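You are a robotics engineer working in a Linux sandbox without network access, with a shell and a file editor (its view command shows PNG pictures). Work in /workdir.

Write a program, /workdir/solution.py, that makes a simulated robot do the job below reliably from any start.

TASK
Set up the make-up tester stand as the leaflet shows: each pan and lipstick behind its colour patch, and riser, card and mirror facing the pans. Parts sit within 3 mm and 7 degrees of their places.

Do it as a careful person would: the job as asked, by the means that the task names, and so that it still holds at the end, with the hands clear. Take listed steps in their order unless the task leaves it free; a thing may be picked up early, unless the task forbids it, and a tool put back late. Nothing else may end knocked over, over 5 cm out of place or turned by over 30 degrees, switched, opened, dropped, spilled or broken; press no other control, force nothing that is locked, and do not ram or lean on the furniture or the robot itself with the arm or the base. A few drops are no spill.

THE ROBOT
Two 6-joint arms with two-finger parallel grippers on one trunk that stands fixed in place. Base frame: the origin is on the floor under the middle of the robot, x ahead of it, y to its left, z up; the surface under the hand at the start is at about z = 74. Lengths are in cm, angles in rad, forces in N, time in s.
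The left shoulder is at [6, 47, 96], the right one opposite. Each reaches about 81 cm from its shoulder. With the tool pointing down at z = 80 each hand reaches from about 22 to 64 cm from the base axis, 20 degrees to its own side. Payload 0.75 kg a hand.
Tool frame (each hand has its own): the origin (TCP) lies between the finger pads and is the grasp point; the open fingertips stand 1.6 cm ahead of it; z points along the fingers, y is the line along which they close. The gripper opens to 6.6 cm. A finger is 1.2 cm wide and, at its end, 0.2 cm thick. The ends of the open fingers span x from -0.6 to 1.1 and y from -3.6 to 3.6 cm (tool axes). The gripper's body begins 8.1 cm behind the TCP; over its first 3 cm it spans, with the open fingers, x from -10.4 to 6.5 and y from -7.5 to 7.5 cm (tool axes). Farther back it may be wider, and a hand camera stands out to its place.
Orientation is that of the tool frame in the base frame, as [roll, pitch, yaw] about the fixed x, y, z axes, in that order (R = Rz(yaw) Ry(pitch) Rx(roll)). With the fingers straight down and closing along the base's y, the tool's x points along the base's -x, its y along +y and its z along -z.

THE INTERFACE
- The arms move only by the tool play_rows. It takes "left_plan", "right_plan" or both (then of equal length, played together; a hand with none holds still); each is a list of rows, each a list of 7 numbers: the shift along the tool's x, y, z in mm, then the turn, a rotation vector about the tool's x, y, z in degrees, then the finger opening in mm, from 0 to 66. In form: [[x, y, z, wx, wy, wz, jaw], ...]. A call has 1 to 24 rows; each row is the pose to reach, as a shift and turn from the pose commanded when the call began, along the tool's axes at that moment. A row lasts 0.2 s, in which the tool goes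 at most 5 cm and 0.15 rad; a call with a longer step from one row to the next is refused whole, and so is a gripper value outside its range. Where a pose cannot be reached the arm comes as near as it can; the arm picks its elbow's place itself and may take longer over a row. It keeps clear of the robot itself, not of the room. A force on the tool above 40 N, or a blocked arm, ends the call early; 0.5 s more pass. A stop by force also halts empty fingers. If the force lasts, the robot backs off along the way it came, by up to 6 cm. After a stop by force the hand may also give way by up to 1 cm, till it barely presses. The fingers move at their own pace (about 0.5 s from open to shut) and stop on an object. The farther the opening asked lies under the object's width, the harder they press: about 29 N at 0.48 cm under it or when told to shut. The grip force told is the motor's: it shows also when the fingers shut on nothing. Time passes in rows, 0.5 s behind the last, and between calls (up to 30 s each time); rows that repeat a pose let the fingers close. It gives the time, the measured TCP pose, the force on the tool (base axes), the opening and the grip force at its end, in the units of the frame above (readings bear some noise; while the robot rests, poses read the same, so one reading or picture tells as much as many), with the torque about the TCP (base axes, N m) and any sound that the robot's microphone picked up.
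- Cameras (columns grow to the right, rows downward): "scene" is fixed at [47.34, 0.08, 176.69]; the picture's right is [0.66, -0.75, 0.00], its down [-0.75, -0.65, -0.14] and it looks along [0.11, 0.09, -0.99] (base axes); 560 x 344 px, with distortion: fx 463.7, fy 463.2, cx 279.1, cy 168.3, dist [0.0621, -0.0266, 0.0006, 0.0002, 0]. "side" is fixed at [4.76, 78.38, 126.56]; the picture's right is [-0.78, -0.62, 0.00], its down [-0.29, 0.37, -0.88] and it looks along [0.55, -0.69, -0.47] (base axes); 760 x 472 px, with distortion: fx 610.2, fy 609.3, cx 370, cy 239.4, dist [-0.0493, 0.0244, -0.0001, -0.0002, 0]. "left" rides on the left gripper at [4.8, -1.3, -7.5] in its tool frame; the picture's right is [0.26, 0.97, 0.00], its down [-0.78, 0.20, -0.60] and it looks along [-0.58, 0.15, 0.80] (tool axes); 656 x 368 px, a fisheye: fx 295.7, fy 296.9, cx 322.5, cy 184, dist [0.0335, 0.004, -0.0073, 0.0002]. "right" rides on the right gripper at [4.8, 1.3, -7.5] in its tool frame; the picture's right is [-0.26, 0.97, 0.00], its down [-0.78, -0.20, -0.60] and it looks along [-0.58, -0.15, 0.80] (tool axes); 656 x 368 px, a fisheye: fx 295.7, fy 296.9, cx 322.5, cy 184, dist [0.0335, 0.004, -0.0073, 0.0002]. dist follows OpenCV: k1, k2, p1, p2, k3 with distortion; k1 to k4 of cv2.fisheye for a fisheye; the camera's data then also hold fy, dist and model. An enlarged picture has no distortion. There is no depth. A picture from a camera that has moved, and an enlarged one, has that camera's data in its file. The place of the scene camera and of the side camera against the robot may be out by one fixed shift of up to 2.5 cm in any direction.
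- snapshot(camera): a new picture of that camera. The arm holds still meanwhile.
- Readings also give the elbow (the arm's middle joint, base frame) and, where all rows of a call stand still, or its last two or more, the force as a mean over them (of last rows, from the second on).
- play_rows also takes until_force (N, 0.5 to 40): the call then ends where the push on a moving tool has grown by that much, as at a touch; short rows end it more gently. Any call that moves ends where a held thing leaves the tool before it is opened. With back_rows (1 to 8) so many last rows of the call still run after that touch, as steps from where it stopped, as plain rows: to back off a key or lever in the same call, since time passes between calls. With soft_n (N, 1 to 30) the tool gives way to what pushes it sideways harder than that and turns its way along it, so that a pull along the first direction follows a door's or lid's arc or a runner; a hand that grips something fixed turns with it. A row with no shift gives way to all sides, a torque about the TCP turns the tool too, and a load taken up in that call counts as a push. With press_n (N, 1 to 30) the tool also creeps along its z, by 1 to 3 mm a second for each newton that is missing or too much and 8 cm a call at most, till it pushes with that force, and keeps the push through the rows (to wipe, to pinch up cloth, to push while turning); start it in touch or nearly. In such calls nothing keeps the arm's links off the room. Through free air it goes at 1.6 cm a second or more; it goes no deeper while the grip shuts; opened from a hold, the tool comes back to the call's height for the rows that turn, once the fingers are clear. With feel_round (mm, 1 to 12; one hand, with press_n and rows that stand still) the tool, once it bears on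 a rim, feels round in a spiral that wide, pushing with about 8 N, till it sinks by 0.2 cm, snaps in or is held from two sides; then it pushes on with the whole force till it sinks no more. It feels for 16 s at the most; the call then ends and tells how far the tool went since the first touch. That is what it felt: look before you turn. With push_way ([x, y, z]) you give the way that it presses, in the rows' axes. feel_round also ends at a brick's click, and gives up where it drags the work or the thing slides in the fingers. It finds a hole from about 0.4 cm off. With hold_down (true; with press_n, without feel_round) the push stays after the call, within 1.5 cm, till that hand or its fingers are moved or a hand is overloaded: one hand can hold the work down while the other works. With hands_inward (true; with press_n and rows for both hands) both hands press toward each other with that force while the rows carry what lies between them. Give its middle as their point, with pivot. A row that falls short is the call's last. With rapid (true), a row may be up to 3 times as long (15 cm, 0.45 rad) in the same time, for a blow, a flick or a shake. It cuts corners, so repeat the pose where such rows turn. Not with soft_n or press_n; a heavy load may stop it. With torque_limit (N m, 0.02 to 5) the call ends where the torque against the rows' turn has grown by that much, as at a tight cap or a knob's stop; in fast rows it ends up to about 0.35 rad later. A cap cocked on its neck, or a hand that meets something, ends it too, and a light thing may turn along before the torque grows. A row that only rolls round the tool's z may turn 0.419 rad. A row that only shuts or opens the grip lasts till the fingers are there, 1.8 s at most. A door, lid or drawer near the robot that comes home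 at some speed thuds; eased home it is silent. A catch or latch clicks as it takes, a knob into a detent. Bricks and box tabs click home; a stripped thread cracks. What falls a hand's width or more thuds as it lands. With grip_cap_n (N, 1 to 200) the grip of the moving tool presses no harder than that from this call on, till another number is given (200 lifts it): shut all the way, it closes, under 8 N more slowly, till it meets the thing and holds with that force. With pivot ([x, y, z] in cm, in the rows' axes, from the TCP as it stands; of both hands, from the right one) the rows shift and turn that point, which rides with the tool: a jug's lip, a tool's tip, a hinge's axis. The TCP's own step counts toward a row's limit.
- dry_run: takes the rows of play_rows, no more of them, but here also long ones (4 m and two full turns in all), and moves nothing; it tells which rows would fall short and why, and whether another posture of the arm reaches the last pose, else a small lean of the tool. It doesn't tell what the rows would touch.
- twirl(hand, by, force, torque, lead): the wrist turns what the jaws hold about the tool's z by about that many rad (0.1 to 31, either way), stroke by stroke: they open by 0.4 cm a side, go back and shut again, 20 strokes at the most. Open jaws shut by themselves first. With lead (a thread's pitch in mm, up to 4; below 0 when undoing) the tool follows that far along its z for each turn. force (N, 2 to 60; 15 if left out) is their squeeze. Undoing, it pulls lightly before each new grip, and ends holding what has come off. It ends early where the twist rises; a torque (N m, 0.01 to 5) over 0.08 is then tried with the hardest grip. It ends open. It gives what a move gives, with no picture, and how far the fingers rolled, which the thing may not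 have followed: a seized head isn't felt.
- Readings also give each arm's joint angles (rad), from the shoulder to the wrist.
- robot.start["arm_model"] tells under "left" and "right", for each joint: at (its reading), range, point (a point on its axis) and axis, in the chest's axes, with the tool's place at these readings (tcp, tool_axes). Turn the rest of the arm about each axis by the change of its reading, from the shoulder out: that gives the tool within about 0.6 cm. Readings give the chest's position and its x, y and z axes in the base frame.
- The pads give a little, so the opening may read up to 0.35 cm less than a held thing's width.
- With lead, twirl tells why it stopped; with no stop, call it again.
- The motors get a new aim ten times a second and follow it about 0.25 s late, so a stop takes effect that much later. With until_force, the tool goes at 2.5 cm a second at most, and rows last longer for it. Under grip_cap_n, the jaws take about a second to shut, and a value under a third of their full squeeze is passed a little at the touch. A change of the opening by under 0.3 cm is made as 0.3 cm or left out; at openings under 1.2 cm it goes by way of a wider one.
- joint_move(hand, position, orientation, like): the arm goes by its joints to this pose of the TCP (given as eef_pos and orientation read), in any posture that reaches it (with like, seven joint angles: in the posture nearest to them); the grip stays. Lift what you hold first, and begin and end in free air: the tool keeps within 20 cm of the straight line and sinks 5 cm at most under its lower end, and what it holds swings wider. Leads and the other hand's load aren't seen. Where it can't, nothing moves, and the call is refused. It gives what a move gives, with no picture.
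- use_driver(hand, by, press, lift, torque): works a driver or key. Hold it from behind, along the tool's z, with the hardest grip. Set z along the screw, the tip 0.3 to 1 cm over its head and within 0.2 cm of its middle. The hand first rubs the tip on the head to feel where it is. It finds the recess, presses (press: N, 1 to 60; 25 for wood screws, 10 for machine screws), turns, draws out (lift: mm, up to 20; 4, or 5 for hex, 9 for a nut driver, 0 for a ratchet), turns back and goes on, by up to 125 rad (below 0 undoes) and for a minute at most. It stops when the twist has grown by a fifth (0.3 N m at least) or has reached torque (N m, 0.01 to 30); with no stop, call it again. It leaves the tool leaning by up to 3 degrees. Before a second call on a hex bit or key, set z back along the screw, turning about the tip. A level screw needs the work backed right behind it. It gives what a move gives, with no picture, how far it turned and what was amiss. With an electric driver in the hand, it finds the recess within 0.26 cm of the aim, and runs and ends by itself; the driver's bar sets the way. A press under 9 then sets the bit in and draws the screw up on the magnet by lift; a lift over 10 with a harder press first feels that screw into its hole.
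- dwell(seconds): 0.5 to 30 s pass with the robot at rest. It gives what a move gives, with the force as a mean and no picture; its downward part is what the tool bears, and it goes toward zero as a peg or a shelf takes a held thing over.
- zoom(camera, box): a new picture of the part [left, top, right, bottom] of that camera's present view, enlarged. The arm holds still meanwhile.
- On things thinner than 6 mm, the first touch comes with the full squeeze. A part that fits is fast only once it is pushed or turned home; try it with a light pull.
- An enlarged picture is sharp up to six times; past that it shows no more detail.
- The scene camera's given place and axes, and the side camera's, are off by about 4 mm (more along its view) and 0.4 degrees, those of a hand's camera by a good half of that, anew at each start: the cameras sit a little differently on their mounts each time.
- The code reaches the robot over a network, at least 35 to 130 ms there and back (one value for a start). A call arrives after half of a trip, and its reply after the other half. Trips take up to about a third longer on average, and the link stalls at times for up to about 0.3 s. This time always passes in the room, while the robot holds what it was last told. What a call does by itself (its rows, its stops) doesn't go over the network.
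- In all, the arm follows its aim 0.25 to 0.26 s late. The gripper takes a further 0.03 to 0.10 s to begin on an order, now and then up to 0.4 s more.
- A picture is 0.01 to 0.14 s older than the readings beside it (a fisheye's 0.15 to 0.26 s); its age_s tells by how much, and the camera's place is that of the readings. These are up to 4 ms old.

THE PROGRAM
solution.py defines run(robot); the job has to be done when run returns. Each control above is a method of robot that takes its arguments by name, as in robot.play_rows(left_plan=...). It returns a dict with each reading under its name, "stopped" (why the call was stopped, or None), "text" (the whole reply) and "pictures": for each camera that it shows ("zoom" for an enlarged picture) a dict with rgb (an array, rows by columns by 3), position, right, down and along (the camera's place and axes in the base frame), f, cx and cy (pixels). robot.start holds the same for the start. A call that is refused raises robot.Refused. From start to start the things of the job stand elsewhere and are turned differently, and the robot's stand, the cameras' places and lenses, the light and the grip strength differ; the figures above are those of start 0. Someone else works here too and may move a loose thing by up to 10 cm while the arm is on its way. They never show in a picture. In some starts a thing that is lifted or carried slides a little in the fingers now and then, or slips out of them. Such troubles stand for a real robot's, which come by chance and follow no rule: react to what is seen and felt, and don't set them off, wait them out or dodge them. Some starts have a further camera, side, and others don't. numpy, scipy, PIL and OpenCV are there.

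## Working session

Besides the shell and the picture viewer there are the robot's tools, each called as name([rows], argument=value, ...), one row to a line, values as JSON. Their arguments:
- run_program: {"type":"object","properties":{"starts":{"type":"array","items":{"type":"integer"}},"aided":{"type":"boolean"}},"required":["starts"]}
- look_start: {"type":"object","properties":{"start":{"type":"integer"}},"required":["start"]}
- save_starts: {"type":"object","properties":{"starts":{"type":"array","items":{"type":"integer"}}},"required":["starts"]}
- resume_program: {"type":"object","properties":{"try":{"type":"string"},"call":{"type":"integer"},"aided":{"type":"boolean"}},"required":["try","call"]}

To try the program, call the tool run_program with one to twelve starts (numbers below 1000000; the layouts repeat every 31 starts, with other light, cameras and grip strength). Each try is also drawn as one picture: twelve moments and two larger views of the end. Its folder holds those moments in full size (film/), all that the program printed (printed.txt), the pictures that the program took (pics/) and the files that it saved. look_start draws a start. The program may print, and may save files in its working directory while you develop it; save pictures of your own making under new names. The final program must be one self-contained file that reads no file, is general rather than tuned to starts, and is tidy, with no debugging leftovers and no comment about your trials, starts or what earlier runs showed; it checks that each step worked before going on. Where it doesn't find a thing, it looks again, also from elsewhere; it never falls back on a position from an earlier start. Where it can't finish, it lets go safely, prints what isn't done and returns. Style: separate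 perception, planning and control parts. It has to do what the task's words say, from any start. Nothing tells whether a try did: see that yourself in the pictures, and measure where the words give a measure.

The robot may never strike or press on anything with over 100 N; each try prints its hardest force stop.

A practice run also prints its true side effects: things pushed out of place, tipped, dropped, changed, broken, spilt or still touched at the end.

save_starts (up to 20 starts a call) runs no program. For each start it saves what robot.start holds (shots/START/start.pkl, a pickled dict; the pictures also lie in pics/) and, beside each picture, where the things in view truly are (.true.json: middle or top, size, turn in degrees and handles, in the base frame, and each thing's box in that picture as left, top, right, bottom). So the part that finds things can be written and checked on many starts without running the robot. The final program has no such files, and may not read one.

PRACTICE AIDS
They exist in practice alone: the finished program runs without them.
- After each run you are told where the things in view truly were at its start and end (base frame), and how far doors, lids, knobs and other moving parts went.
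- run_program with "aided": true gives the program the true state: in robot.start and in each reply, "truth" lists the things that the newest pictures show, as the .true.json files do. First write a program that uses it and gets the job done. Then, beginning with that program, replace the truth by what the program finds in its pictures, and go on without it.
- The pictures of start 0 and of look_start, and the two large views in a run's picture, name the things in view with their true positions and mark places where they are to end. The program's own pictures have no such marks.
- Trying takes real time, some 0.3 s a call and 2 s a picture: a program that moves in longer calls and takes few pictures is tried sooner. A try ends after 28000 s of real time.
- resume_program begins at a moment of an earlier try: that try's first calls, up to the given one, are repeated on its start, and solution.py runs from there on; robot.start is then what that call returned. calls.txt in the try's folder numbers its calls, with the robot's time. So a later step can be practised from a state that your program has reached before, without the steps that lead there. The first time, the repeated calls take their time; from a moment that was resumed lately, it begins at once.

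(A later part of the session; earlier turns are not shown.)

```bash
cd /workdir && cat src/p70_job.py
```

```text
# ---------------------------------------------------------------------------
# The job
# ---------------------------------------------------------------------------

# Places on the table to look at, each with the slant of the look.
LOOKOUTS = [(51, 36, 35), (48, -8, 36), (58, -14, 40), (40, 14, 40), (56, -22, 42), (42, 36, 35), (40, -6, 35),
            (60, 38, 35), (62, -4, 30), (50, -18, 20), (48, 44, 20), (52, 2, 20), (36, 28, 20), (64, -22, 25)]
ABOVE_MOUTH, ENTERED = 0.35, 0.29
ATTEMPTS, ROUNDS = 10, 3


class Job:
    def __init__(self, robot):
        self.robot, self.scene = robot, Scene()
        self.arms = [Arm(robot, name) for name in ('left', 'right')]

    @property
    def middle(self):
        """The base's place or, till that is known, the middle of the work area."""
        return (*WORK_AREA.mean(0)[:2], TABLE_Z) if self.scene.base.pose is None else self.scene.base.place

    def other(self, arm):
        return self.arms[arm is self.arms[0]]

    def nearest(self, part):
        return sorted(self.arms, key=lambda arm: length(part.place - arm.chain.shoulder))

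    def obstacles(self, arm):
        return Obstacles(room_bodies(self.scene) + self.other(arm).bodies())

    def travel(self, arm, tool):
        goal = np.clip(arm.calibration.solve(tool), *arm.chain.limits.T)
        arm.sweep(route(arm, goal, self.obstacles(arm)))

    def park(self, arm, facing=None):
        """Takes the arm aside, to where its camera can watch the base, or the face of a card at the pose facing."""
        tool = None if facing is None else fronting(arm, facing, self.obstacles(arm))
        if tool is None:
            tool = watching(arm, (31, -40 * arm.chain.side, 108), np.add(self.middle, (0, 0, 4)))
        if length(six_of(inverse(arm.pose) @ tool) * (1, 1, 1, 40, 40, 40)) > 4:
            self.travel(arm, tool)
        if facing is not None:
            arm.clear_view()

    def visit(self, arm, place, distance, slant):
        """Takes the arm to where its camera looks down at a place on the table, with the other arm out of the way."""
        self.park(self.other(arm))
        self.travel(arm, viewing(arm, (*place[:2], TABLE_Z), distance, slant))
        arm.clear_view()

    def take_in(self, view, arm, searches):
        """Brings all that is known up to date with a view; gives the fit of each thing that was expected in it."""
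        fits = align(view, arm, self.scene, self.other(arm).bodies(), searches)
        review(view, self.scene, fits, riders_of(arm))
        search_all(view, self.scene, riders_of(arm))
        return fits

    def look(self, arm, points=None, searches=NEAR):
        view = arm.view(points)
        return view, self.take_in(view, arm, searches)

    def look_at(self, arm, place, slant):
        """Goes to see a place on the table from some way off."""
        self.visit(arm, place, 36, slant)
        view, fits = self.look(arm, searches=FAR)
        found = [part for part in self.scene.parts if part.root not in fits or fits[part.root].good]
        check_fronts(view, self.scene, found, [*arm.bodies(), *self.other(arm).bodies()])
        return fits

    def look_on_base(self, arm, points=None):
        """A view that is calibrated on the base, as a list; it is empty if the base does not show."""
        known = self.scene.base.pose
        for again in (True, False):
            view, fits = self.look(arm, points, NEAR if points is None else FARTHEST)
            if locked(fits, self.scene):
                return [view]
            if again and not anchor(view if points is None else arm.view(), arm, self.scene):
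                arm.calibration.distrust()
            if self.scene.base.pose is not known:
                raise Trouble('the base has been moved')
        return []

    def look_twice(self, arm, part):
        """Views of a part on or over the base: from the hand that is at it and, enlarged, from the other one."""
        around = np.array(list(itertools.product((-7, 7), (-7, 7), (-3, 12 if part is self.scene.card else 7)))) + part.place
        return self.look_on_base(arm) + self.look_on_base(self.other(arm), around)

    def look_at_load(self, arm, seat=None):
        """Finds the part in the arm's fingers; over the base, with the other hand's camera too."""
        part, over_base = arm.load, seat and seat.host and seat.host.root is self.scene.base
        views = self.look_twice(arm, part) if over_base else [self.look(arm)[0]]
        if not views:
            self.park(arm)
            self.find_base(self.other(arm))
            raise Trouble('the base did not show')
        part.put(centred(part.pose, arm.pose, arm.grasp), arm)
        fit = fit_part(views, part, play_in_fingers(part), [*self.scene.bodies(), *arm.bodies(loaded=False)])
        if fit.share > 0.3:
            part.put(fit.pose, arm)

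    def survey(self):
        """Finds the base, calibrates both arms on it and finds all other things."""
        scene = self.scene
        for arm in self.arms:
            arm.sweep([arm.chain.solve(shifted(20, -58 * arm.chain.side, 102) @ turned('y', 180))])
        plain = self.robot.start['pictures']['scene']
        box = box_around(plain, carry(inverse(camera_pose(plain)), np.clip(WORK_AREA, (36, -10, 0), (74, 44, 200))))
        view = View(self.robot.zoom(camera='scene', box=box)['pictures']['zoom'])
        play = moved_spread(spread(z=1.5, rx=0.3, ry=0.3), inverse(view.pose) @ shifted(*WORK_AREA.mean(0)))
        for thing in (scene.base, scene.leaflet):
            if fit := search(view, scene, thing, camera_spread=play if thing is scene.base else None):
                scene.settle(thing, fit.pose)
        for arm in self.arms:
            self.find_base(arm)
        self.find_missing()

    def find_base(self, arm):
        """Goes to see the whole base, from several places if need be, and calibrates the arm on it."""
        for slant in (22, 10, 35) if arm.name == 'left' else (48, 55, 42):
            self.travel(arm, viewing(arm, self.middle, 34, slant))
            view = arm.view()
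            if anchor(view, arm, self.scene):
                self.take_in(view, arm, NEAR)
                self.park(arm)
                return
        raise Trouble('the base was not found')

    def find_missing(self):
        """Looks at one place of the table after the other till all things are found, first where some were lost."""
        scene = self.scene
        near = [(*thing.place[:2], slant) for slant in (35, 20) for thing in scene.missing if thing.place is not None]
        for x, y, slant in near + LOOKOUTS:
            if all(thing.sought for thing in scene.missing):
                return
            self.look_at(self.arms[int(y < 5)], (x, y), slant)
        for thing in scene.missing:
            thing.sought = True
            for part in scene.load(thing):
                part.lose()

    def find_front(self, part):
        """Looks at a part with a print from several places till it is clear which way it faces."""
        for slant, arm in zip((42, 42, 30, 52), self.nearest(part) * 2):
            if part.shape.marks and part.pose is not None and part.front_evidence < 0.3:
                self.look_at(arm, part.place, slant)

    def locate(self, arm, part, doubt):
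        """Looks at a part that the arm is about to take."""
        holder, known = part.parent if part.parent in self.arms else None, part.pose
        loose = part if part.root is self.scene.base else part.root
        loose.doubt = max(loose.doubt, doubt)
        view, fits = self.look(arm)
        others = [*self.scene.bodies([part]), *arm.bodies()]
        if holder:
            fits[part] = fit_part([view], part, spread(doubt, doubt, doubt, 1.5, 1.5, 1.5), [*others, *holder.bodies(loaded=False)])
        elif part.parent is None and part.pose is not None and part in fits and fits[part].share < 0.7 and part.period == 90:
            fits[part] = fit_part([view], part, level_spread(part.pose, 0.15, 9), others, enough=0.7)
        if part not in fits or not fits[part].good or part.pose is None:
            if holder is None and part.pose is not None:
                loose.lose()
                search_all(view, self.scene, riders_of(arm))
            raise Trouble(f'the {part.name} is not where it was')
        if holder is None and length(vector_of(inverse(known) @ part.pose)) > 0.25:
            raise Trouble(f'the {part.name} is not turned as it was')

    def take(self, arm, part, grasp):
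        """Goes to the part and shuts the fingers on it."""
        part.failed.add((arm, grasp))
        arm.jaw = min(grasp.opening + 1, WIDEST)
        for _ in range(3):
            self.travel(arm, part.pose @ grasp.entry @ shifted(z=-STANDOFF))
            self.locate(arm, part, 0.6)
            if length((inverse(arm.pose) @ part.pose @ grasp.entry)[:2, 3]) < 0.7:
                break
        try:
            arm.jaw = grasp.opening
            arm.home_in(part.pose @ grasp.entry @ shifted(z=-1.3 - 1.2 * bool(grasp.lean)), 0.3, 2)
            self.locate(arm, part, 0.3)
            arm.home_in(part.pose @ grasp.entry, 0.13, trust=0.8)
            pose = part.pose @ grasp.tipping
            if grasp.lean:
                arm.straight(pose @ grasp.pose, 0.6, 0.8)
            arm.set_jaw(0)
            if abs(arm.width + 0.07 - grasp.width) > 0.12 + 0.1 * grasp.width:
                raise Trouble(f'the fingers missed the {part.name}')
        except Trouble:
            arm.let_go(grasp.opening)
            raise
        part.failed.remove((arm, grasp))
        part.put(centred(pose, arm.pose, grasp), arm)
        arm.load, arm.grasp = part, grasp

    def pick(self, part, stop):
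        self.park(self.other(stop.arm))
        part.offset = stop.seat.offset
        self.take(stop.arm, part, stop.grasp)
        stop.arm.straight(Seat(None, part.pose, stop.seat.depth).raised(stop.seat.depth + HOVER) @ inverse(part.offset))

    def hand_over(self, part, meeting):
        giver, taker = meeting.give.arm, meeting.take.arm
        self.park(taker)
        self.travel(giver, meeting.pose @ inverse(part.offset))
        if part is self.scene.card:
            self.park(taker, part.pose)
            self.locate(taker, part, 0.8)
        else:
            self.look_at_load(giver)
        part.offset = part.offset @ meeting.turn
        self.take(taker, part, meeting.take.grasp)
        giver.let_go(giver.grasp.width + 2, STANDOFF + 2)
        self.park(giver)

    def line_up(self, arm, part, seat):
        """Brings the held part just over the seat, in steps from above so that the joints keep their way."""
        for _ in range(3):
            for height in (1.1, 0.7, ABOVE_MOUTH)[not seat.depth:]:
                arm.straight(seat.raised(seat.depth + height) @ inverse(part.offset))
            if not seat.depth:
                return
            self.look_at_load(arm, seat)
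            miss = inverse(seat.pose) @ part.pose
            print('   miss', miss[:3, 3].round(2), np.degrees(vector_of(miss)).round(1))  # dev
            if length(miss[:2, 3]) < 0.16 and length(vector_of(miss)) < 0.035:
                return
            arm.straight(seat.raised(seat.depth + 1.5) @ inverse(part.offset))

    def press(self, arm, part, seat, poses):
        """Leads the held part through these poses; gives how far it then is beside the seat and above it."""
        arm.glide([pose @ inverse(part.offset) for pose in poses], 0.3, trust=0)
        miss = (inverse(seat.pose) @ part.pose if seat.depth else part.pose - seat.pose)[:3, 3]
        print('   sunk', (inverse(seat.pose) @ poses[-1])[:3, 3].round(2), miss.round(2))  # dev
        return miss[:2], miss[2]

    def enter(self, arm, part, seat, via):
        """Lowers the part by way of via into the seat's mouth; where it bears on the rim, slides it about with a light touch."""
        aside, entered = np.zeros(2), seat.raised(max(seat.depth - 0.55, -0.12))
        place, height = self.press(arm, part, seat, [*via, entered])
        toward = unit(carry(inverse(seat.pose), arm.chain.shoulder)[:2])
        for wanted in ([0.05 * toward, *(circle(0.2, 5) @ [toward, toward[::-1] * (-1, 1)])] if seat.depth else ()):
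            if height < seat.depth - ENTERED:
                break
            aside = aside + wanted - place
            aside = wanted + (aside - wanted) / max(length(aside - wanted) / 0.3, 1)
            place, height = self.press(arm, part, seat, [entered @ shifted(*aside)])
        return place, height

    def insert(self, part, stop):
        """Lines the held part up with its seat and lowers it there. Tells whether it went in."""
        arm, seat = stop.arm, stop.seat
        mouth, via = corner_first(stop) if part is self.scene.card else (seat, [])
        self.line_up(arm, part, mouth)
        place, height = self.enter(arm, part, mouth, [mouth.raised(seat.depth + 0.1)])
        if via and height < seat.depth - ENTERED:
            place, height = self.enter(arm, part, seat, [pose @ shifted(y=0.6 * place[1]) for pose in via])
        if seat.depth > 0.6 and height < seat.depth - ENTERED:
            place, height = self.press(arm, part, seat, [seat.raised(-0.15) @ shifted(*0.6 * place)])
        sunk = height < np.clip(0.45 * seat.depth, 0.25, 0.5) + seat.slant / 40
        return sunk and (not (part.stand and seat.depth) or self.is_in(arm, part, seat))

    def set_down(self, part, stop):
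        """Brings the held part to the seat and lets go of it there."""
        arm, seat = stop.arm, stop.seat
        self.travel(arm, seat.raised(seat.depth + HOVER) @ inverse(part.offset))
        if part is self.scene.card:
            self.park(self.other(arm), seat.pose)
        self.look_at_load(arm, seat)
        slide = part.offset @ stop.grasp.pose
        if length(vector_of(slide)) > 0.15 or length(carry(slide, FINGERTIP) - FINGERTIP) > 0.6:
            raise Trouble(f'the {part.name} has slid in the fingers')
        try:
            for _ in range(4):
                if self.insert(part, stop):
                    break
                arm.straight(shifted(z=seat.depth + 1.5 - (part.pose - seat.pose)[2, 3]) @ arm.pose)
                self.look_at_load(arm, seat)
            else:
                part.failed.add((arm, arm.grasp))
                raise Trouble(f'the {part.name} did not go in')
        except Trouble:
            if arm.load and part.pose[2, 3] < seat.pose[2, 3] + seat.depth + HOVER:
                arm.straight(shifted(z=seat.depth + HOVER) @ arm.pose)
            raise
        upright = min(part.turns, key=lambda turn: length(vector_of(inverse(part.home.pose @ turn) @ seat.pose)))
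        part.seated = part.home.turned(upright) if seat.host is part.home.host else None
        part.put(seat.pose, seat.host)
        arm.let_go(stop.opening)
        if stop.grasp.righting is not None:
            part.lose()
        if part.done:
            check_seat(self.look_twice(arm, part), self.scene, part, [*arm.bodies(), *self.other(arm).bodies()])

    def is_in(self, arm, part, seat):
        """Looks whether the held part is in its hole."""
        self.look_at_load(arm, seat)
        miss = inverse(seat.pose) @ part.pose
        print('   seen', miss[:3, 3].round(2), np.degrees(vector_of(miss)).round(1))  # dev
        return miss[2, 3] < 0.5 * seat.depth and lean_of(miss) < 5

    def inspect(self):
        """Looks at the whole stand with both hands and checks every part on it."""
        base, views = self.scene.base, []
        for arm, slant in zip(self.arms, (25, 48)):
            self.visit(arm, base.place, 32, slant)
            views += self.look_on_base(arm, carry(base.pose, base.shape.points + (0, 0, 3)))
            self.park(arm)
        for part in self.scene.parts:
            check_seat(views, self.scene, part, [])

    def shed(self, arm):
        """Puts what the arm holds back into its stand or, failing that, down on the table."""
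        part = arm.load
        with self.attempt():
            if part and (stop := return_leg(self.scene, arm)):
                self.set_down(part, stop)
        if arm.load is None:
            return
        tool = shedding(self.scene, arm)
        if tool is not None:
            self.travel(arm, shifted(z=HOVER) @ tool)
            arm.straight(tool, trust=0)
        part.lose()
        arm.let_go(arm.grasp.width + RELEASE_ROOM)

    def empty_hands(self, keep=None):
        for arm in self.arms:
            if arm.load not in (None, keep):
                self.shed(arm)

    def next_leg(self, part):
        """What to move next for the sake of a part, which may be a neighbour in its way, and the steps of that."""
        cost, steps = plan(self.scene, part, self.arms)
        print(part.name, 'cost', round(cost, 2), steps and [(s.arm.name, round(180 - lean_of(s.grasp.pose)), s.grasp.lean, s.grasp.width) for s in steps[:2]], steps and (len(steps), steps[1].seat.slant))  # dev
        if steps:
            return part, steps
        if part.parent not in self.arms:
            neighbour, steps = clearing_leg(self.scene, part, self.arms)
            if steps:
                return neighbour, steps
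            self.look_at(self.nearest(part)[0], part.place, 35)
        elif not part.failed:
            if part.stand and (steps := relay_leg(self.scene, part, self.arms)):
                return part, steps
            self.shed(part.parent)
        part.failed.clear()
        raise Trouble(f'no way was found for the {part.name}')

    def advance(self, part):
        """Takes a part to its place, or a stage nearer to it."""
        self.empty_hands(keep=part)
        self.find_missing()
        if part.parent not in self.arms and part.pose is not None:
            self.find_front(part)
        if part.pose is None or part.home.host.pose is None:
            raise Trouble(f'the {part.name} or its place was not found')
        moved, steps = self.next_leg(part)
        if isinstance(steps[0], Stop):
            self.pick(moved, steps[0])
        for meeting in steps[2:]:
            self.hand_over(moved, meeting)
        if isinstance(steps[1], Stop):
            self.set_down(moved, steps[1])

    def install(self, part):
        """Tries several times to get a part to its place."""
        part.root.sought = False
        for _ in range(ATTEMPTS):
            if part.done or part.home.host in self.scene.parts and not part.home.host.done:
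                return
            with self.attempt():
                self.advance(part)

    @contextlib.contextmanager
    def attempt(self):
        """Reports a step that does not work out, and goes on after it."""
        try:
            yield
        except (Trouble, self.robot.Refused) as trouble:
            print(f'Trouble: {trouble}.')

    def assemble(self):
        """Goes through the leaflet, and again for what is not in place after that."""
        for _ in range(ROUNDS):
            with self.attempt():
                if not all(arm.anchored for arm in self.arms):
                    self.survey()
                for part in self.scene.parts:
                    self.install(part)
                self.empty_hands()
                self.inspect()
                if all(part.done for part in self.scene.parts):
                    return
        for arm in self.arms:
            with self.attempt():
                self.shed(arm)
                self.park(arm)


def centred(pose, tool, grasp):
    """Where a part at pose comes to lie when the fingers shut on it: their faces bring its own in line."""
    held = inverse(tool) @ pose
    meant = inverse(grasp.pose)
    point = carry(grasp.pose, FINGERTIP)
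    error = vector_of(held[:3, :3] @ meant[:3, :3].T) * (0, 1, 0)
    rotation = rotation_of(error) @ meant[:3, :3]
    return tool @ rigid(rotation, carry(held, point) * (1, 0, 1) - rotation @ point)


def run(robot):
    job = Job(robot)
    job.assemble()
    undone = [part.name for part in job.scene.parts if not part.done]
    print(f"Not in place: {', '.join(undone)}." if undone else 'All parts are in place.')
```

```bash
cd /workdir && cat src/p30_vision.py
```

```text
# ---------------------------------------------------------------------------
# Perception: pictures, and fitting known shapes to their edges
# ---------------------------------------------------------------------------

NEAR, FAR, FARTHEST = (14, 8, 4, 3), (24, 14, 8, 4, 3), (40, 24, 14, 8, 4, 3)  # how many pixels off an edge is sought, round by round
PALETTE = np.array([rgb for rgb, _, _ in COLOURS.values()], np.float32)
SHADES = np.array([shades for _, *shades in COLOURS.values()], np.float32)
GLOSSY = np.isin(list(COLOURS), [colour for _, row in PAN_ROWS for colour in row] + list(LIPSTICK_ROW))
CREASELESS = np.isin(list(COLOURS), ['black', 'brass'])
PALE = np.isin(list(COLOURS), ['white', 'shade'])
FAINT = np.isin(list(COLOURS), ['card', 'blush', 'cream'])  # told from their neighbours by little but a tint
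PALE_WORTH = 0.3  # the edges of pale things are faint and easily taken for one another


def colour_misfit(pixels, colour, glint=0.0):
    """How unlike each pixel is to any shade of the colour with this index, whitened by glint; about 1 at the limit."""
    rgb, shades = (1 - glint) * PALETTE[colour] + glint, np.maximum(SHADES[colour], 0.5 * bool(glint))
    shade = np.clip((pixels * rgb).sum(-1) / (rgb * rgb).sum(-1), shades[..., 0], shades[..., 1])
    return length(pixels - shade[..., None] * rgb) / (0.025 + 0.07 * length(pixels))


def hue_step(first, second):
    return second / (second.sum(-1, keepdims=True) + 1e-6) - first / (first.sum(-1, keepdims=True) + 1e-6)


def likeness(pixels, colour):
    return 1 / (1 + (colour_misfit(pixels, colour) / 1.3) ** 4)


def balance(rgb):
    """The gains that give the table its known colour or, if too little of it shows, make white things white."""
    pixels = cv2.blur(rgb.astype(np.float32), (5, 5))[::3, ::3].reshape(-1, 3)
    red, green, blue = pixels.T
    table = (green > 1.22 * red) & (blue > 1.17 * red) & (green > 35) & (np.abs(green - blue) < 0.16 * green)
    if table.mean() < 0.04:
        return 1 / np.maximum(np.median(pixels[pixels.min(1) >= np.percentile(pixels.min(1), 70)], axis=0), 1)
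    lit = pixels[table & (green >= np.percentile(green[table], 30))]
    return PALETTE[COLOUR_INDEX['table']] / np.median(lit, axis=0)


def camera_pose(picture):
    axes = np.column_stack([picture['right'], picture['down'], picture['along']])
    return rigid(Rotation.from_matrix(axes).as_matrix(), picture['position'])


def box_around(picture, points):
    """The part of a camera's plain picture that holds the points, which are given in the camera's axes."""
    slant = np.arctan2(length(points[:, :2]), points[:, 2])
    radius = slant if picture.get('model') == 'fisheye' else np.tan(slant)
    pixels = unit(points[:, :2]) * radius[:, None] * picture['f'] + (picture['cx'], picture['cy'])
    size = np.array(picture['rgb'].shape[1::-1])
    return [*np.clip(pixels.min(0), 0, size - 40).astype(int).tolist(), *np.clip(pixels.max(0), 40, size).astype(int).tolist()]


class View:
    """An enlarged picture, free of distortion; pose leads from the camera's axes to the world's."""

    def __init__(self, picture):
        self.pose = camera_pose(picture)
        self.focal, self.centre = picture['f'], np.array([picture['cx'], picture['cy']])
        self.size = np.array(picture['rgb'].shape[1::-1])
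        self.image = cv2.GaussianBlur((picture['rgb'] * balance(picture['rgb'])).astype(np.float32), (0, 0), 1.0)
        self.maps, self.mapped = np.zeros((len(COLOURS), *(self.size[::-1] + 1) // 2 + 2), np.float32), set()

    def lens(self, points):
        """Pixels of points given in the camera's axes."""
        return points[..., :2] / np.maximum(points[..., 2:], 1e-3) * self.focal + self.centre

    def pixels(self, points):
        return self.lens(carry(inverse(self.pose), points))

    def shows(self, pixels, margin=3):
        return ((pixels >= margin) & (pixels < self.size - margin)).all(-1)

    def resolves(self, points, size):
        """Whether a thing of this radius at each of the points is near enough to be told from others."""
        return self.focal / length(points - self.pose[:3, 3]) > (5.4 if size < 10 else 2)

    def sample(self, pixels):
        """The colours at an array of pixels."""
        flat = pixels.reshape(-1, 2).astype(np.float32)
        padded = np.resize(flat, (len(flat) // 1024 + 1, 1024, 2)) if len(flat) else np.zeros((1, 1, 2), np.float32)
        values = cv2.remap(self.image, padded, None, cv2.INTER_LINEAR, borderMode=cv2.BORDER_REPLICATE)
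        return values.reshape(-1, 3)[:len(flat)].reshape(*pixels.shape[:-1], 3)

    def has(self, points, colour):
        """How well the picture has the colour with this index at each of the points, from 0 to 1."""
        for one in set(np.flatnonzero(np.bincount(np.ravel(colour) % len(COLOURS)))) - self.mapped:
            self.maps[one, 1:-1, 1:-1] = likeness(self.image[::2, ::2], one)
            self.mapped.add(one)
        cells = np.clip(self.pixels(points) / 2 + 1.5, 0, np.array(self.maps.shape[:0:-1]) - 1).astype(int)
        return self.maps[colour, cells[..., 1], cells[..., 0]]


def cast(origin, rays, bodies):
    """Depth and colour of what each ray meets among bodies, which lists (shape, pose)."""
    depth, colour = np.full(len(rays), np.inf), np.full(len(rays), -1)
    for shape, pose in bodies:
        hit, its_colour = shape.first_hit(carry(inverse(pose), origin), rays @ pose[:3, :3])
        nearer = hit < depth
        depth[nearer], colour[nearer] = hit[nearer], its_colour[nearer]
    return depth, colour


@dataclass
class Outline:
    """The points of a shape's edges that a view should show, in the shape's own axes."""
    points: np.ndarray
    outward: np.ndarray
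    ways: np.ndarray
    inner: np.ndarray
    outer: np.ndarray


def visible_outline(view, shape, pose, others):
    """The shape's silhouette, the borders of its marks, and the creases between its lit tops and its darker sides."""
    eye = carry(inverse(pose), view.pose[:3, 3])
    sight = unit(shape.edge_points - eye)
    first, second = (sight * shape.first).sum(1), (sight * shape.second).sum(1)
    printed, rise = shape.outer >= 0, (shape.first - shape.second) @ pose[2, :3]
    crease = ~printed & (np.maximum(first, second) < -0.2) & (np.abs(rise) > 0.8) & ~CREASELESS[shape.inner]
    away = np.where(crease[:, None], np.sign(rise)[:, None] * (shape.second - shape.first),
                    shape.second + ~printed[:, None] * shape.first)
    chosen = np.where(printed, first < -0.15, crease | (first * second < 0))
    chosen &= view.shows(view.pixels(carry(pose, shape.edge_points)))
    chosen &= np.abs((sight * shape.edge_ways).sum(1)) < 0.95
    points, ways, sight = shape.edge_points[chosen], shape.edge_ways[chosen], sight[chosen]
    outward = unit(np.cross(ways, sight))
    outward *= np.sign((outward * away[chosen]).sum(1))[:, None]
    reach = length(points - eye)
    rays = [unit(sight + side * outward * 1.5 / view.focal) @ pose[:3, :3].T for side in (0, 1, -1)]
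    depth, colour = cast(view.pose[:3, 3], np.vstack(rays), [(shape, pose), *others])
    depth, colour = depth.reshape(3, -1), colour.reshape(3, -1)
    inner, outer = np.where(colour[2] < 0, shape.inner[chosen], colour[2]), colour[1]
    keep = (depth[0] > reach - 0.06) & (depth[1:] > reach * (1 - 10 / view.focal) - 0.3).all(0)
    keep &= crease[chosen] | (inner != outer)
    return Outline(points[keep], outward[keep], ways[keep], inner[keep], outer[keep])


def find_edges(view, outline, pose, search):
    """Looks across the outline for the step from its inner to its outer colour.

    Gives the pixels found, the normals there and a weight from 0 to 1 for each.
    """
    start, ahead, beside = (view.pixels(carry(pose, outline.points + 0.01 * step))
                            for step in (0, outline.ways, outline.outward))
    way = unit(ahead - start)
    normal = way[:, ::-1] * (1, -1)
    normal *= np.sign((normal * (beside - start)).sum(1))[:, None]
    steps = np.arange(-search - 4, search + 5)
    line = start[:, None] + steps[:, None] * normal[:, None]
    profile = np.mean([view.sample(line + side * way[:, None]) for side in (-1.5, 0, 1.5)], axis=0)
    inside = (profile[:, :-8] + profile[:, 1:-7] + profile[:, 2:-6]) / 3
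    outside = (profile[:, 8:] + profile[:, 7:-1] + profile[:, 6:-2]) / 3
    step = outside - inside
    slope = ((profile[:, 5:-3] - profile[:, 3:-5]) * unit(step)).sum(-1)
    inner, outer = outline.inner[:, None], outline.outer[:, None]
    fits_inner, fits_outer = colour_misfit(inside, inner), colour_misfit(outside, outer)
    glinting = 0.6 + np.minimum(colour_misfit(inside, inner, 0.45), colour_misfit(inside, inner, 0.85))
    fits_inner = np.where(GLOSSY[inner] & ~PALE[outer], np.minimum(fits_inner, glinting), fits_inner)
    contrast = (1 + 2 * FAINT[inner]) * length(step) / (0.1 + 0.1 * length(inside + outside))
    sameness = np.where(inner == outer, 15 * (length(outside) / (length(inside) + 0.01) - 0.82),
                        3 * (fits_inner - colour_misfit(outside, inner)) + 1.5)
    tint = hue_step(PALETTE[inner], PALETTE[outer])
    tinted = (hue_step(inside, outside) * tint).sum(-1) / (length(tint) ** 2 + 1e-6)
    sameness = np.where(FAINT[inner], np.minimum(sameness, 3.2 - 8 * tinted), sameness)
    score = (np.minimum(contrast, 1) / (1 + (fits_inner / 1.6) ** 4) / (1 + np.exp(np.clip(sameness, -30, 30)))
             * np.where(outer >= 0, 0.35 + 0.65 / (1 + (fits_outer / 1.6) ** 4), 0.6))
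    peak = np.zeros_like(slope, bool)
    peak[:, 1:-1] = (slope[:, 1:-1] >= slope[:, :-2]) & (slope[:, 1:-1] > slope[:, 2:])
    score *= peak * view.shows(line[:, 4:-4])
    best = np.argmax(score * np.exp(-0.5 * (steps[4:-4] / search) ** 2), axis=1).clip(1, 2 * search - 1)
    rows = np.arange(len(best))
    before, at, after = (slope[rows, best + side] for side in (-1, 0, 1))
    fraction = np.clip(0.5 * (before - after) / np.minimum(before - 2 * at + after, -1e-6), -0.5, 0.5)
    return start + (steps[4:-4][best] + fraction)[:, None] * normal, normal, score[rows, best]


def filling(view, shape, pose, others):
    """The share of a shape that the view should show, and how well the picture has its colours there."""
    points, eye = carry(pose, shape.fillers), view.pose[:3, 3]
    rays = unit(points - eye)
    depth, colour = cast(eye, rays, [(shape, pose)])
    seen = view.shows(view.pixels(points)) & (cast(eye, rays, others)[0] > depth)
    plain = seen & (colour != COLOUR_INDEX['glass'])
    return seen.mean(), view.has(points[plain], colour[plain]).sum() / max(plain.sum(), 1)


def print_match(view, shape, pose, others):
    """How much more the shape's marks look like print than like their ground, from -1 to 1; 0 if none shows.

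    Glass may show any colour, so it is known by not having that of its ground all over.
    """
    eye, votes = view.pose[:3, 3], []
    for mark in shape.marks:
        points = carry(pose, 0.5 * mark.points + 0.5 * mark.points.mean(0))
        rays = unit(points - eye)
        seen = (rays @ pose[:3, :3] @ mark.normal < -0.25) & (cast(eye, rays, others)[0] > length(points - eye))
        printed, ground = (view.has(points, COLOUR_INDEX[colour]) for colour in (mark.colour, mark.ground))
        printed = 1 - np.percentile(ground, 25) if mark.colour == 'glass' else printed
        votes += list(seen * view.shows(view.pixels(points)) * (printed - ground))
    return np.mean(votes)


def hole_match(view, shape, pose, others):
    """How clearly the top of the riser shows the rims of its holes, from -1 to 1; 0 if it does not show."""
    eye = view.pose[:3, 3]
    rims = carry(pose, [(x - RISER_AT[0] + side, 0, shape.points[:, 2].max()) for x in COLUMNS for side in (-1.1, 1.1)])
    rays, pixels = unit(rims - eye), view.pixels(rims[:, None] + np.linspace(-0.4, 0.4, 5)[:, None] * pose[:3, 0])
    seen = (rays @ pose[:3, 2] < -0.25) & (cast(eye, rays, others)[0] > length(rims - eye)) & view.shows(pixels).all(1)
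    contrast = np.ptp(np.log(view.sample(pixels) + 0.03), axis=1).max(1)
    return np.mean(seen * np.clip(contrast / 0.25 - 1, -1, 1))


def unexplained(view, bodies):
    """A copy of the view in which all that looks like one of the bodies is painted over as table."""
    pixels = np.dstack(np.meshgrid(*(np.arange(0, side, 2) for side in view.size)))
    rays = unit(np.dstack([(pixels - view.centre) / view.focal, np.ones(pixels.shape[:2])])) @ view.pose[:3, :3].T
    colour = cast(view.pose[:3, 3], rays.reshape(-1, 3), bodies)[1].reshape(pixels.shape[:2])
    known = np.uint8((colour >= 0) & (likeness(view.image[::2, ::2], colour) > 0.3))
    known = cv2.resize(cv2.morphologyEx(known, cv2.MORPH_CLOSE, np.ones((3, 3))), tuple(view.size))
    rest = copy.copy(view)
    rest.image = np.where(known[..., None], PALETTE[COLOUR_INDEX['table']], view.image)
    rest.maps, rest.mapped = np.zeros_like(view.maps), set()
    return rest


def spread(x=0.0, y=0.0, z=0.0, rx=0.0, ry=0.0, rz=0.0):
    """How far a pose may be off: columns of shifts (cm) and turns (given in degrees)."""
    sizes = np.r_[x, y, z, np.radians([rx, ry, rz])]
    return np.diag(sizes)[:, sizes > 0]


def moved_spread(columns, frame):
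    """A spread given in the axes of frame, in the axes in which frame itself is given."""
    (x, y, z), turn = frame[:3, 3], frame[:3, :3] @ columns[3:]
    return np.vstack([frame[:3, :3] @ columns[:3] + np.array([(0, -z, y), (z, 0, -x), (-y, x, 0)]) @ turn, turn])


def level_spread(pose, shift, turn):
    """The spread, in its own axes, of a thing at pose that may slide and turn on the table."""
    return moved_spread(spread(shift, shift, rz=turn), rigid(pose[:3, :3].T))


def askew_spread(shape, shift, turn):
    """The spread of a shape that may shift and turn about its middle in every way."""
    return moved_spread(spread(shift, shift, shift, turn, turn, turn), shifted(*shape.middle))


@dataclass(eq=False)
class Fit:
    """A shape's pose, free within spread (its own axes) on the fit that carries it, and how well the pictures bear it out.

    Of the seen points of its outline, share lie on a matching edge. Of its body, shown should be in
    the pictures; fill tells how well the colour matches there.
    """
    shape: Shape
    pose: np.ndarray
    spread: np.ndarray = field(default_factory=spread)
    carrier: 'Fit' = None
    seen: int = 0
    share: float = 0.0
    shown: float = 0.0
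    fill: float = 0.0

    @property
    def in_view(self):
        return self.shown > 0.55 or self.shown > 0.3 and self.seen > 250

    @property
    def convincing(self):
        return self.seen >= 40 and self.share > 0.56 and self.fill > 0.55

    @property
    def gone(self):
        return self.seen >= 40 and self.share < 0.3 and self.share + self.fill < 0.5

    @property
    def good(self):
        return self.seen >= 20 and self.share > (min(0.45, 0.68 - 0.45 * self.fill) if self.fill > 0.25 else 0.75)


def pooled(fits):
    """The first of the fits, judged by how well the pictures bear out all of them."""
    seen, share, shown, fill, area = np.array([(fit.seen, fit.share, fit.shown, fit.fill, fit.shape.areas.sum()) for fit in fits]).T
    return replace(fits[0], seen=seen.sum(), share=np.average(share, weights=seen + 1e-6),
                   shown=np.average(shown, weights=area), fill=np.average(fill, weights=shown * area + 1e-6))


def fit_shapes(views, fits, others=(), riders=(), camera_spread=None, searches=(10, 6, 3, 3), start=0.0):
    """Moves the shapes, and the first view's camera within camera_spread (its own axes), onto the pictures' edges.

    others are bodies that stand in the world, riders are bodies given in that camera's axes.
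    start tells how far out along the columns of all the spreads the search begins.
    Gives how far the camera went along the columns of camera_spread, and the covariance of that.
    """
    def around(fit):
        return [*others, *((shape, views[0].pose @ pose) for shape, pose in riders),
                *((other.shape, other.pose) for other in fits if other is not fit)]

    def ground(fit):
        return fit.carrier.pose if fit.carrier else np.eye(4)

    def move():
        views[0].pose = camera @ twist(camera_spread @ state[camera_slot])
        for fit, origin in zip(fits, origins):
            fit.pose = ground(fit) @ origin @ twist(fit.spread @ state[slots[fit]])

    camera_spread = spread() if camera_spread is None else camera_spread
    bounds = np.cumsum([camera_spread.shape[1], *(fit.spread.shape[1] for fit in fits)])
    camera_slot, slots = slice(bounds[0]), {fit: slice(*pair) for fit, *pair in zip(fits, bounds, bounds[1:])}
    camera, origins, state = views[0].pose, [inverse(ground(fit)) @ fit.pose for fit in fits], np.zeros(bounds[-1]) + start
    move()
    for search in searches:
        found = []
        for view, fit in itertools.product(views, fits):
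            outline = visible_outline(view, fit.shape, fit.pose, around(fit))
            found.append((view, fit, outline, *find_edges(view, outline, fit.pose, search)))
        for tolerance in np.geomspace(0.8 * search, max(0.3 * search, 0.8), 4):
            information, pull, matches = np.eye(len(state)), -state, {fit: [] for fit in fits}
            for view, fit, outline, pixels, normal, weight in found:
                seen = carry(inverse(view.pose) @ fit.pose, outline.points)
                miss = ((pixels - view.lens(seen)) * normal).sum(1)
                slope = np.column_stack([normal, -(normal * seen[:, :2]).sum(1) / seen[:, 2]]) * view.focal / seen[:, 2:]
                slope, jacobian, link = np.hstack([slope, np.cross(seen, slope)]), np.zeros((len(seen), len(state))), fit
                if view is views[0]:
                    jacobian[:, camera_slot] = -slope @ camera_spread
                while link:
                    jacobian[:, slots[link]] = slope @ moved_spread(link.spread, inverse(view.pose) @ link.pose)
                    link = link.carrier
                telling = np.where(PALE[outline.inner], PALE_WORTH, 1)
                trust = weight * telling ** (2 * (search > 6)) / (1 + (miss / tolerance) ** 2) ** 2 / (1.2 * tolerance) ** 2
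                information += jacobian.T @ (trust[:, None] * jacobian)
                pull += jacobian.T @ (trust * miss)
                matches[fit].extend(zip(telling * (weight > 0.2) * (np.abs(miss) < 1.6), telling))
            state += np.linalg.solve(information, pull)
            move()
    for fit, matched in matches.items():
        shown, fill = np.transpose([filling(view, fit.shape, fit.pose, around(fit)) for view in views])
        fit.seen, fit.share = len(matched), np.divide(*np.sum([(0, 1e-6), *matched], axis=0))
        fit.shown, fit.fill = shown.max(), np.average(fill, weights=shown + 1e-6)
    return state[camera_slot], np.linalg.inv(information)[camera_slot, camera_slot]
```

```bash
cd /workdir && cat src/p50_planning.py
```

```text
# ---------------------------------------------------------------------------
# Planning
# ---------------------------------------------------------------------------

STANDOFF, HOVER, RELEASE_ROOM = 6.0, 2.0, 0.7
MEETING_AT = (40, 0, 99)
BLOCKED = 100.0


def room_bodies(scene, without=()):
    """All that stands in the way. Parts at their places count as upright, since they give way within their play."""
    wall = [] if scene.leaflet.pose is None else [(WALL, scene.leaflet.pose)]
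    return [TABLE, TRUNK, *wall, *((thing.shape, thing.seated.pose if thing.done else thing.pose) for thing in scene.standing(without))]


class Obstacles:
    """Bodies to keep clear of."""

    def __init__(self, bodies):
        self.bodies = bodies
        self.middles = np.array([carry(pose, shape.middle) for shape, pose in bodies])
        self.radii = np.array([shape.radius for shape, _ in bodies])

    def crowding(self, shape, pose, least, ample):
        """A cost for each body that comes nearer to the shape than ample; BLOCKED if nearer than least."""
        near = length(self.middles - carry(pose, shape.middle)) < self.radii + shape.radius + ample
        gaps = np.array([gap_between(shape, pose, *self.bodies[index], ample) for index in np.flatnonzero(near)])
        return (((ample - gaps) / (ample - least)) ** 2 + BLOCKED * (gaps < least)).sum()

    def hand_cost(self, arm, tool, opening, finger_room=(0.02, 0.7)):
        return (self.crowding(finger_shape(round(opening, 1)), tool, *finger_room)
                + self.crowding(palm_shape(arm.chain.side), tool, 0.4, 2.5))

    def arm_cost(self, arm, joints, opening, finger_room=(0.02, 0.7)):
        forearm, tool = arm.calibration.frames(joints)
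        return self.hand_cost(arm, tool, opening, finger_room) + self.crowding(FOREARM, forearm, 1, 3)


def strain(arm, tools):
    """A cost of coming near the joints' limits at these poses of the tool; BLOCKED if one is out of reach."""
    room = math.inf
    for tool in tools:
        room = min(room, arm.chain.room(arm.calibration.solve(tool)))
        if room < 0:
            return BLOCKED
    return 8 * max(0.35 - room, 0) ** 2


class Stop:
    """An arm picks a part up from a seat, or sets it down there."""

    def __init__(self, arm, grasp, seat, picking, obstacles):
        if grasp.righting is not None and seat.host is None and not picking:
            seat = Seat(None, seat.offset @ grasp.righting)
        self.arm, self.grasp, self.seat, self.obstacles = arm, grasp, seat, obstacles
        self.opening = grasp.opening if picking else grasp.width + RELEASE_ROOM
        entry, holding = (seat.pose @ grasp.entry, seat.turned(grasp.tipping)) if picking else (seat.pose @ grasp.pose, seat)
        self.tools = [entry, holding.raised(seat.depth + HOVER) @ grasp.pose, entry @ shifted(z=-STANDOFF)]
        self.strain = strain(arm, self.tools) + seat.slant / 4

    def cost(self):
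        cost = self.strain
        for tool, opening, weight in zip(self.tools, (self.opening, self.grasp.width, self.opening), (1, 0.5, 0.5)):
            if cost < BLOCKED:
                crowding = self.obstacles.arm_cost(self.arm, self.arm.calibration.solve(tool), opening)
                cost += crowding if crowding >= BLOCKED else weight * crowding
        return cost


@dataclass
class Hold:
    """An arm holds the part already."""
    arm: object
    grasp: Grasp
    strain = cost = 0.0

    @classmethod
    def of(cls, arm):
        return cls(arm, replace(arm.grasp, pose=inverse(arm.load.offset), cost=0, lean=0))


def stops(hands, part, seat, picking, obstacles):
    """For each (arm, grasp) of hands that reaches the seat, its stops: one for each way in which the part may lie there."""
    seats = [seat.turned(turn) for turn in part.turns]
    if not picking:
        seats = [one.slanted(slant) for one in seats for slant in part.slants]
    every = {hand: [Stop(*hand, one, picking, obstacles) for one in seats] for hand in hands}
    return {hand: near for hand, options in every.items() if (near := [stop for stop in options if stop.strain < BLOCKED])}


def cheapest(options, trials=60):
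    """The cost and the steps of the cheapest of options, which lists (fixed cost, steps); BLOCKED and None if none is free."""
    best, best_cost = None, BLOCKED
    for bound, fixed, steps in sorted(((fixed + sum(step.strain for step in steps), fixed, steps)
                                       for fixed, steps in options), key=lambda entry: entry[0]):
        trials -= best is not None
        if bound >= best_cost or trials < 0:
            break
        cost = fixed
        for step in steps:
            cost += step.cost if cost < best_cost else 0
        if cost < best_cost:
            best, best_cost = steps, cost
    return best_cost, best


def direct_leg(picks, places, trials=60):
    """The best pick and place with the same arm and grasp."""
    return cheapest([(grasp.cost, (pick, place)) for arm, grasp in picks
                     for pick in picks[arm, grasp] for place in places.get((arm, grasp), ())], trials)


def free_stops(options, count=50):
    """The best free stop of each arm and grasp, for the cheapest of them."""
    best = (cheapest([(0, (stop,)) for stop in some], 2)[1] for some in options.values())
    return sorted((steps[0] for steps in best if steps), key=lambda stop: stop.cost + stop.grasp.cost)[:count]


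def free_spots(scene, obstacles, cost):
    """The places on the table with room for a part, the cheapest first."""
    table = ConvexHull(np.vstack(list(scene.trodden.values()))).equations
    spots = [spot for spot in np.mgrid[24:84:2.5, -36:60:2.5].reshape(2, -1).T if (table[:, :2] @ spot + table[:, 2]).max() < -1.5]
    return (spot for spot in sorted(spots, key=cost) if obstacles.crowding(SPOT, standing(*spot, 0), 0.1, 0.2) == 0)


def table_leg(scene, part, picks, places, obstacles):
    """The best pick and place that leave the part on the table where it can be taken straight to its place."""
    def remoteness(spot):
        return 0.1 * length(spot - part.pose[:2, 3]) + sum(
            min((max(length(spot - arm.chain.shoulder[:2]) - 50, 0) ** 2 / 20 for arm, _ in hands), default=0)
            for hands in (picks, places))

    best_cost, best, rest = BLOCKED, None, part.rests[0][0]
    rest = shifted(*-carry(rest, part.shape.middle)[:2]) @ rest
    for count, spot in enumerate(itertools.islice(free_spots(scene, obstacles, remoteness), 80)):
        for yaw in range(count * 20 % 45, 360 if part.stand else part.period, 45):
            seat = Seat(None, standing(*spot, yaw) @ rest)
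            if obstacles.crowding(part.shape, seat.raised(0.6), 0.3, 0.5) == 0:
                first, leg = direct_leg(picks, stops(picks, part, seat, False, obstacles), 5)
                second = direct_leg(stops(places, part, seat, True, obstacles), places, 5)[0] if leg else 0
                if first + second < best_cost:
                    best_cost, best = first + second, leg
        if best_cost < 1.5 + 0.5 * count:
            break
    return best_cost, best


def return_leg(scene, arm):
    """The stop at which the arm can put its load back into the stand that it came from; or None."""
    part, hold = arm.load, Hold.of(arm)
    if part.stand is None or part.stand.host.pose is None:
        return None
    places = stops([(arm, hold.grasp)], part, part.stand, False, Obstacles(room_bodies(scene, [part])))
    steps = direct_leg({(arm, hold.grasp): [hold]}, places)[1]
    return steps and steps[1]


def shedding(scene, arm):
    """A pose of the tool in which its load, as it hangs now, just touches the table where it has room to topple; or None."""
    part, obstacles = arm.load, Obstacles(room_bodies(scene))
    x, y, _ = carry(part.pose, part.shape.middle)
    drop = TABLE_Z + 0.1 - carry(part.pose, part.shape.points)[:, 2].min()

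    def risk(spot):
        return length(spot - (x, y)) + 20 * obstacles.crowding(SPOT, standing(*spot, 0), 0, 2 * part.shape.radius)

    for spot in free_spots(scene, obstacles, risk):
        tool = shifted(*spot - (x, y), drop) @ arm.pose
        if strain(arm, [tool, shifted(z=HOVER) @ tool]) + obstacles.hand_cost(arm, tool, arm.grasp.width + RELEASE_ROOM) \
                + obstacles.crowding(part.shape, tool @ part.offset, 0.05, 0.1) < BLOCKED:
            return tool
    return None


class Meeting:
    """The arm of one stop hands a part over to that of another, which takes it turned about its axis by turn."""
    strain = 0.0

    def __init__(self, give, take, turn, poses, strains):
        self.give, self.take, self.turn, self.poses, self.strains = give, take, turn, poses, strains
        self.pose = None

    def cost(self):
        give, take = self.give, self.take
        cost = 0
        for back, gape in ((0, 0), (0, 2), (STANDOFF / 2, 2)):
            for staying, moving, frame in ((give, take, self.turn), (take, give, inverse(self.turn))):
                hand = Obstacles([(shape, staying.grasp.pose)
                                  for shape in (finger_shape(round(staying.grasp.width, 1)), palm_shape(staying.arm.chain.side))])
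                tool = frame @ moving.grasp.pose @ shifted(z=-back)
                cost += hand.hand_cost(moving.arm, tool, moving.grasp.width + gape, (0.5, 2.5))
                if cost >= BLOCKED:
                    return cost
        costs = (self.strains(give.arm, give.grasp, 0) + self.strains(take.arm, take.grasp, round(yaw_of(self.turn)))
                 + [lean_of(pose) / 60 for pose in self.poses])
        self.pose = self.poses[np.argmin(costs)]
        return cost / 3 + costs.min()


def passing_leg(part, picks, places):
    """The best pick by one arm, place by the other and meeting of the two."""
    poses = [standing(*MEETING_AT[:2], yaw, MEETING_AT[2]) @ turned('x', nod) @ turned('y', sway) @ shifted(*-part.shape.middle)
             for yaw in range(0, 360, 30) for nod in (-35, 0, 35) for sway in (-35, 0, 35)]

    @functools.cache
    def strains(arm, grasp, yaw):
        tools = [pose @ turned('z', yaw) @ grasp.pose for pose in poses]
        return np.array([strain(arm, [tool, tool @ shifted(z=-STANDOFF - 2)]) + 0.1 * abs(arm.calibration.solve(tool)[3])
                         for tool in tools])

    return cheapest([(sum(stop.grasp.cost + stop.cost - stop.strain for stop in (give, take)),
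                      (give, take, Meeting(give, take, turn, poses, strains)))
                     for give, take in itertools.product(free_stops(picks), free_stops(places))
                     if give.arm is not take.arm for turn in part.turns[::2]], 150)


def hands_for(part, arms):
    return [(arm, grasp) for arm in arms for grasp in part.grasps if (arm, grasp) not in part.failed]


def relay_leg(scene, part, arms):
    """Steps that hand a held part to the other arm only for that to hand it back in a better grasp; or None."""
    hold = Hold.of(part.parent)
    held, hands = {(hold.arm, hold.grasp): [hold]}, [(arm, grasp) for arm, grasp in hands_for(part, arms) if not grasp.lean]
    relays = {hand: [Hold(*hand)] for hand in hands if passing_leg(part, held, {hand: [Hold(*hand)]})[1]}
    back = passing_leg(part, relays, stops(hands, part, part.home, False, Obstacles(room_bodies(scene))))[1]
    return back and passing_leg(part, held, {(back[0].arm, back[0].grasp): [back[0]]})[1]


def clearing_leg(scene, part, arms):
    """If a neighbour leaves no room to pick the part up: that neighbour, and the steps that put it aside on the table."""
    def is_free(without):
        return bool(free_stops(stops(hands_for(part, arms), part, part.seat, True, Obstacles(room_bodies(scene, without)))))

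    loose = [other for other in scene.parts if other in scene.standing([part]) and other.rests and not other.done]
    for other in [] if is_free([part]) else sorted(loose, key=lambda other: length(other.place - part.place))[:3]:
        if is_free([part, other]):
            hands, obstacles = hands_for(other, arms), Obstacles(room_bodies(scene, [other]))
            picks, places = (stops(hands, other, seat, seat is not other.home, obstacles) for seat in (other.seat, other.home))
            return other, table_leg(scene, other, picks, places, obstacles)[1]
    return None, None


def plan(scene, part, arms):
    """The next steps for a part: a pick or a hold, a place, and maybe a meeting between them. None if there is no way."""
    obstacles = Obstacles(room_bodies(scene, [part, *scene.load(part)]))
    hands = hands_for(part, arms)
    if part.parent in arms:
        hold = Hold.of(part.parent)
        picks = {(hold.arm, hold.grasp): [hold]}
        hands += list(picks) * ((hold.arm, hold.arm.grasp) not in part.failed)
    else:
        picks = stops(hands, part, part.seat, True, obstacles)
    cost, steps = direct_leg(picks, stops([hand for hand in hands if hand in picks], part, part.home, False, obstacles))
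    if cost > 3.5:
        places = stops([(arm, grasp) for arm, grasp in hands if not grasp.lean], part, part.home, False, obstacles)
        other_cost, other = passing_leg(part, picks, places) if part.stand else table_leg(scene, part, picks, places, obstacles)
        if other_cost + 1.5 < cost:
            cost, steps = other_cost, other
    return cost, steps


def corner_first(stop):
    """How a card goes into its slot: the seat at which one corner dips in, well short of the slot's end,
    and the poses by which the card is then slid to that end and levelled."""
    def way(side):
        tipped, end = turned_about((6 * side, 0, 0), 'y', 6 * side), seat.pose @ shifted(0.3 * side, 0, seat.depth - 0.65)
        return Seat(seat.host, seat.offset @ shifted(x=-side) @ tipped, seat.depth), [end @ tipped, end]

    def cost(side):
        tools = [way(side)[0].raised(height) @ grasp.pose for height in (0, HOVER)]
        return strain(stop.arm, tools) - 0.2 * side * carry(grasp.pose, FINGERTIP)[0]

    seat, grasp = stop.seat, stop.grasp
    return way(min((-1, 1), key=cost))


def route(arm, goal, obstacles):
    """Postures that lead from where the arm is to the joints goal, raised and drawn back as far as is needed."""
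    def aside(joints, rise, back):
        tool = arm.calibration.frames(joints)[1]
        inward = unit((arm.chain.shoulder - tool[:3, 3]) * (1, 1, 0))
        return np.clip(arm.calibration.solve(shifted(*back * inward + (0, 0, rise)) @ tool), *arm.chain.limits.T)

    def cost_at(joints):
        cost = obstacles.arm_cost(arm, joints, arm.width if arm.load else max(arm.width, arm.jaw), (0.1, 1.5))
        if arm.load:
            cost += obstacles.crowding(arm.load.shape, arm.calibration.frames(joints)[1] @ arm.load.offset, 0.2, 1.8)
        return cost

    best, best_cost = None, math.inf
    for rise, back in sorted(itertools.product((0, 3, 6, 10, 15, 21), (0, 5, 11)), key=sum):
        corners = [arm.joints, aside(arm.joints, rise, back), aside(goal, rise, back), goal] if rise + back else [arm.joints, goal]
        cost = 0.04 * (rise + back)
        for joints in (start + share * (end - start) for start, end in zip(corners, corners[1:])
                       for share in np.linspace(0, 1, int(arm.chain.travel(start, end) / 2.5) + 2)[1:]):
            cost += max(cost_at(joints) - 0.2, 0) if cost < best_cost else 0
        if cost < best_cost:
            best, best_cost = corners[1:], cost
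    return best


def viewing(arm, target, distance, slant):
    """The tool's pose from which its camera sees the target, looking down at it by slant from the plumb line."""
    ahead = np.subtract(target, arm.chain.shoulder)
    sight = turned('z', math.degrees(math.atan2(ahead[1], ahead[0]))) @ turned('y', 180 - slant)
    return shifted(*target) @ sight @ shifted(z=-distance) @ turned('y', 12) @ shifted(*-arm.mount[:3, 3])


def watching(arm, eye, target):
    """The tool's pose with its camera at eye and the target in view."""
    x, y, z = np.subtract(target, eye)
    sight = turned('z', math.degrees(math.atan2(y, x))) @ turned('y', math.degrees(math.atan2(math.hypot(x, y), z)))
    return shifted(*eye) @ sight @ turned('y', 15) @ shifted(*-arm.mount[:3, 3])


def fronting(arm, pose, obstacles):
    """A pose of the tool, well clear of all things, from which its camera has a full view of a card's face; or None."""
    sights = [carry(turned('z', 180 + aside * arm.chain.side) @ turned('y', -rise), (distance, 0, 0))
              for aside in range(10, 111, 10) for rise in (30, 40, 50) for distance in (28, 35, 42)]
    for sight in sorted(sights, key=lambda sight: length(sight) / 100 - abs(unit(sight) @ pose[:3, 1])):
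        tool = watching(arm, pose[:3, 3] + sight, carry(pose, (0, 0, 3)))
        if tool[0, 3] > 24 and strain(arm, [tool]) < 0.5 \
                and obstacles.arm_cost(arm, arm.calibration.solve(tool), WIDEST, (5, 6)) < 0.1:
            return tool
    return None
```

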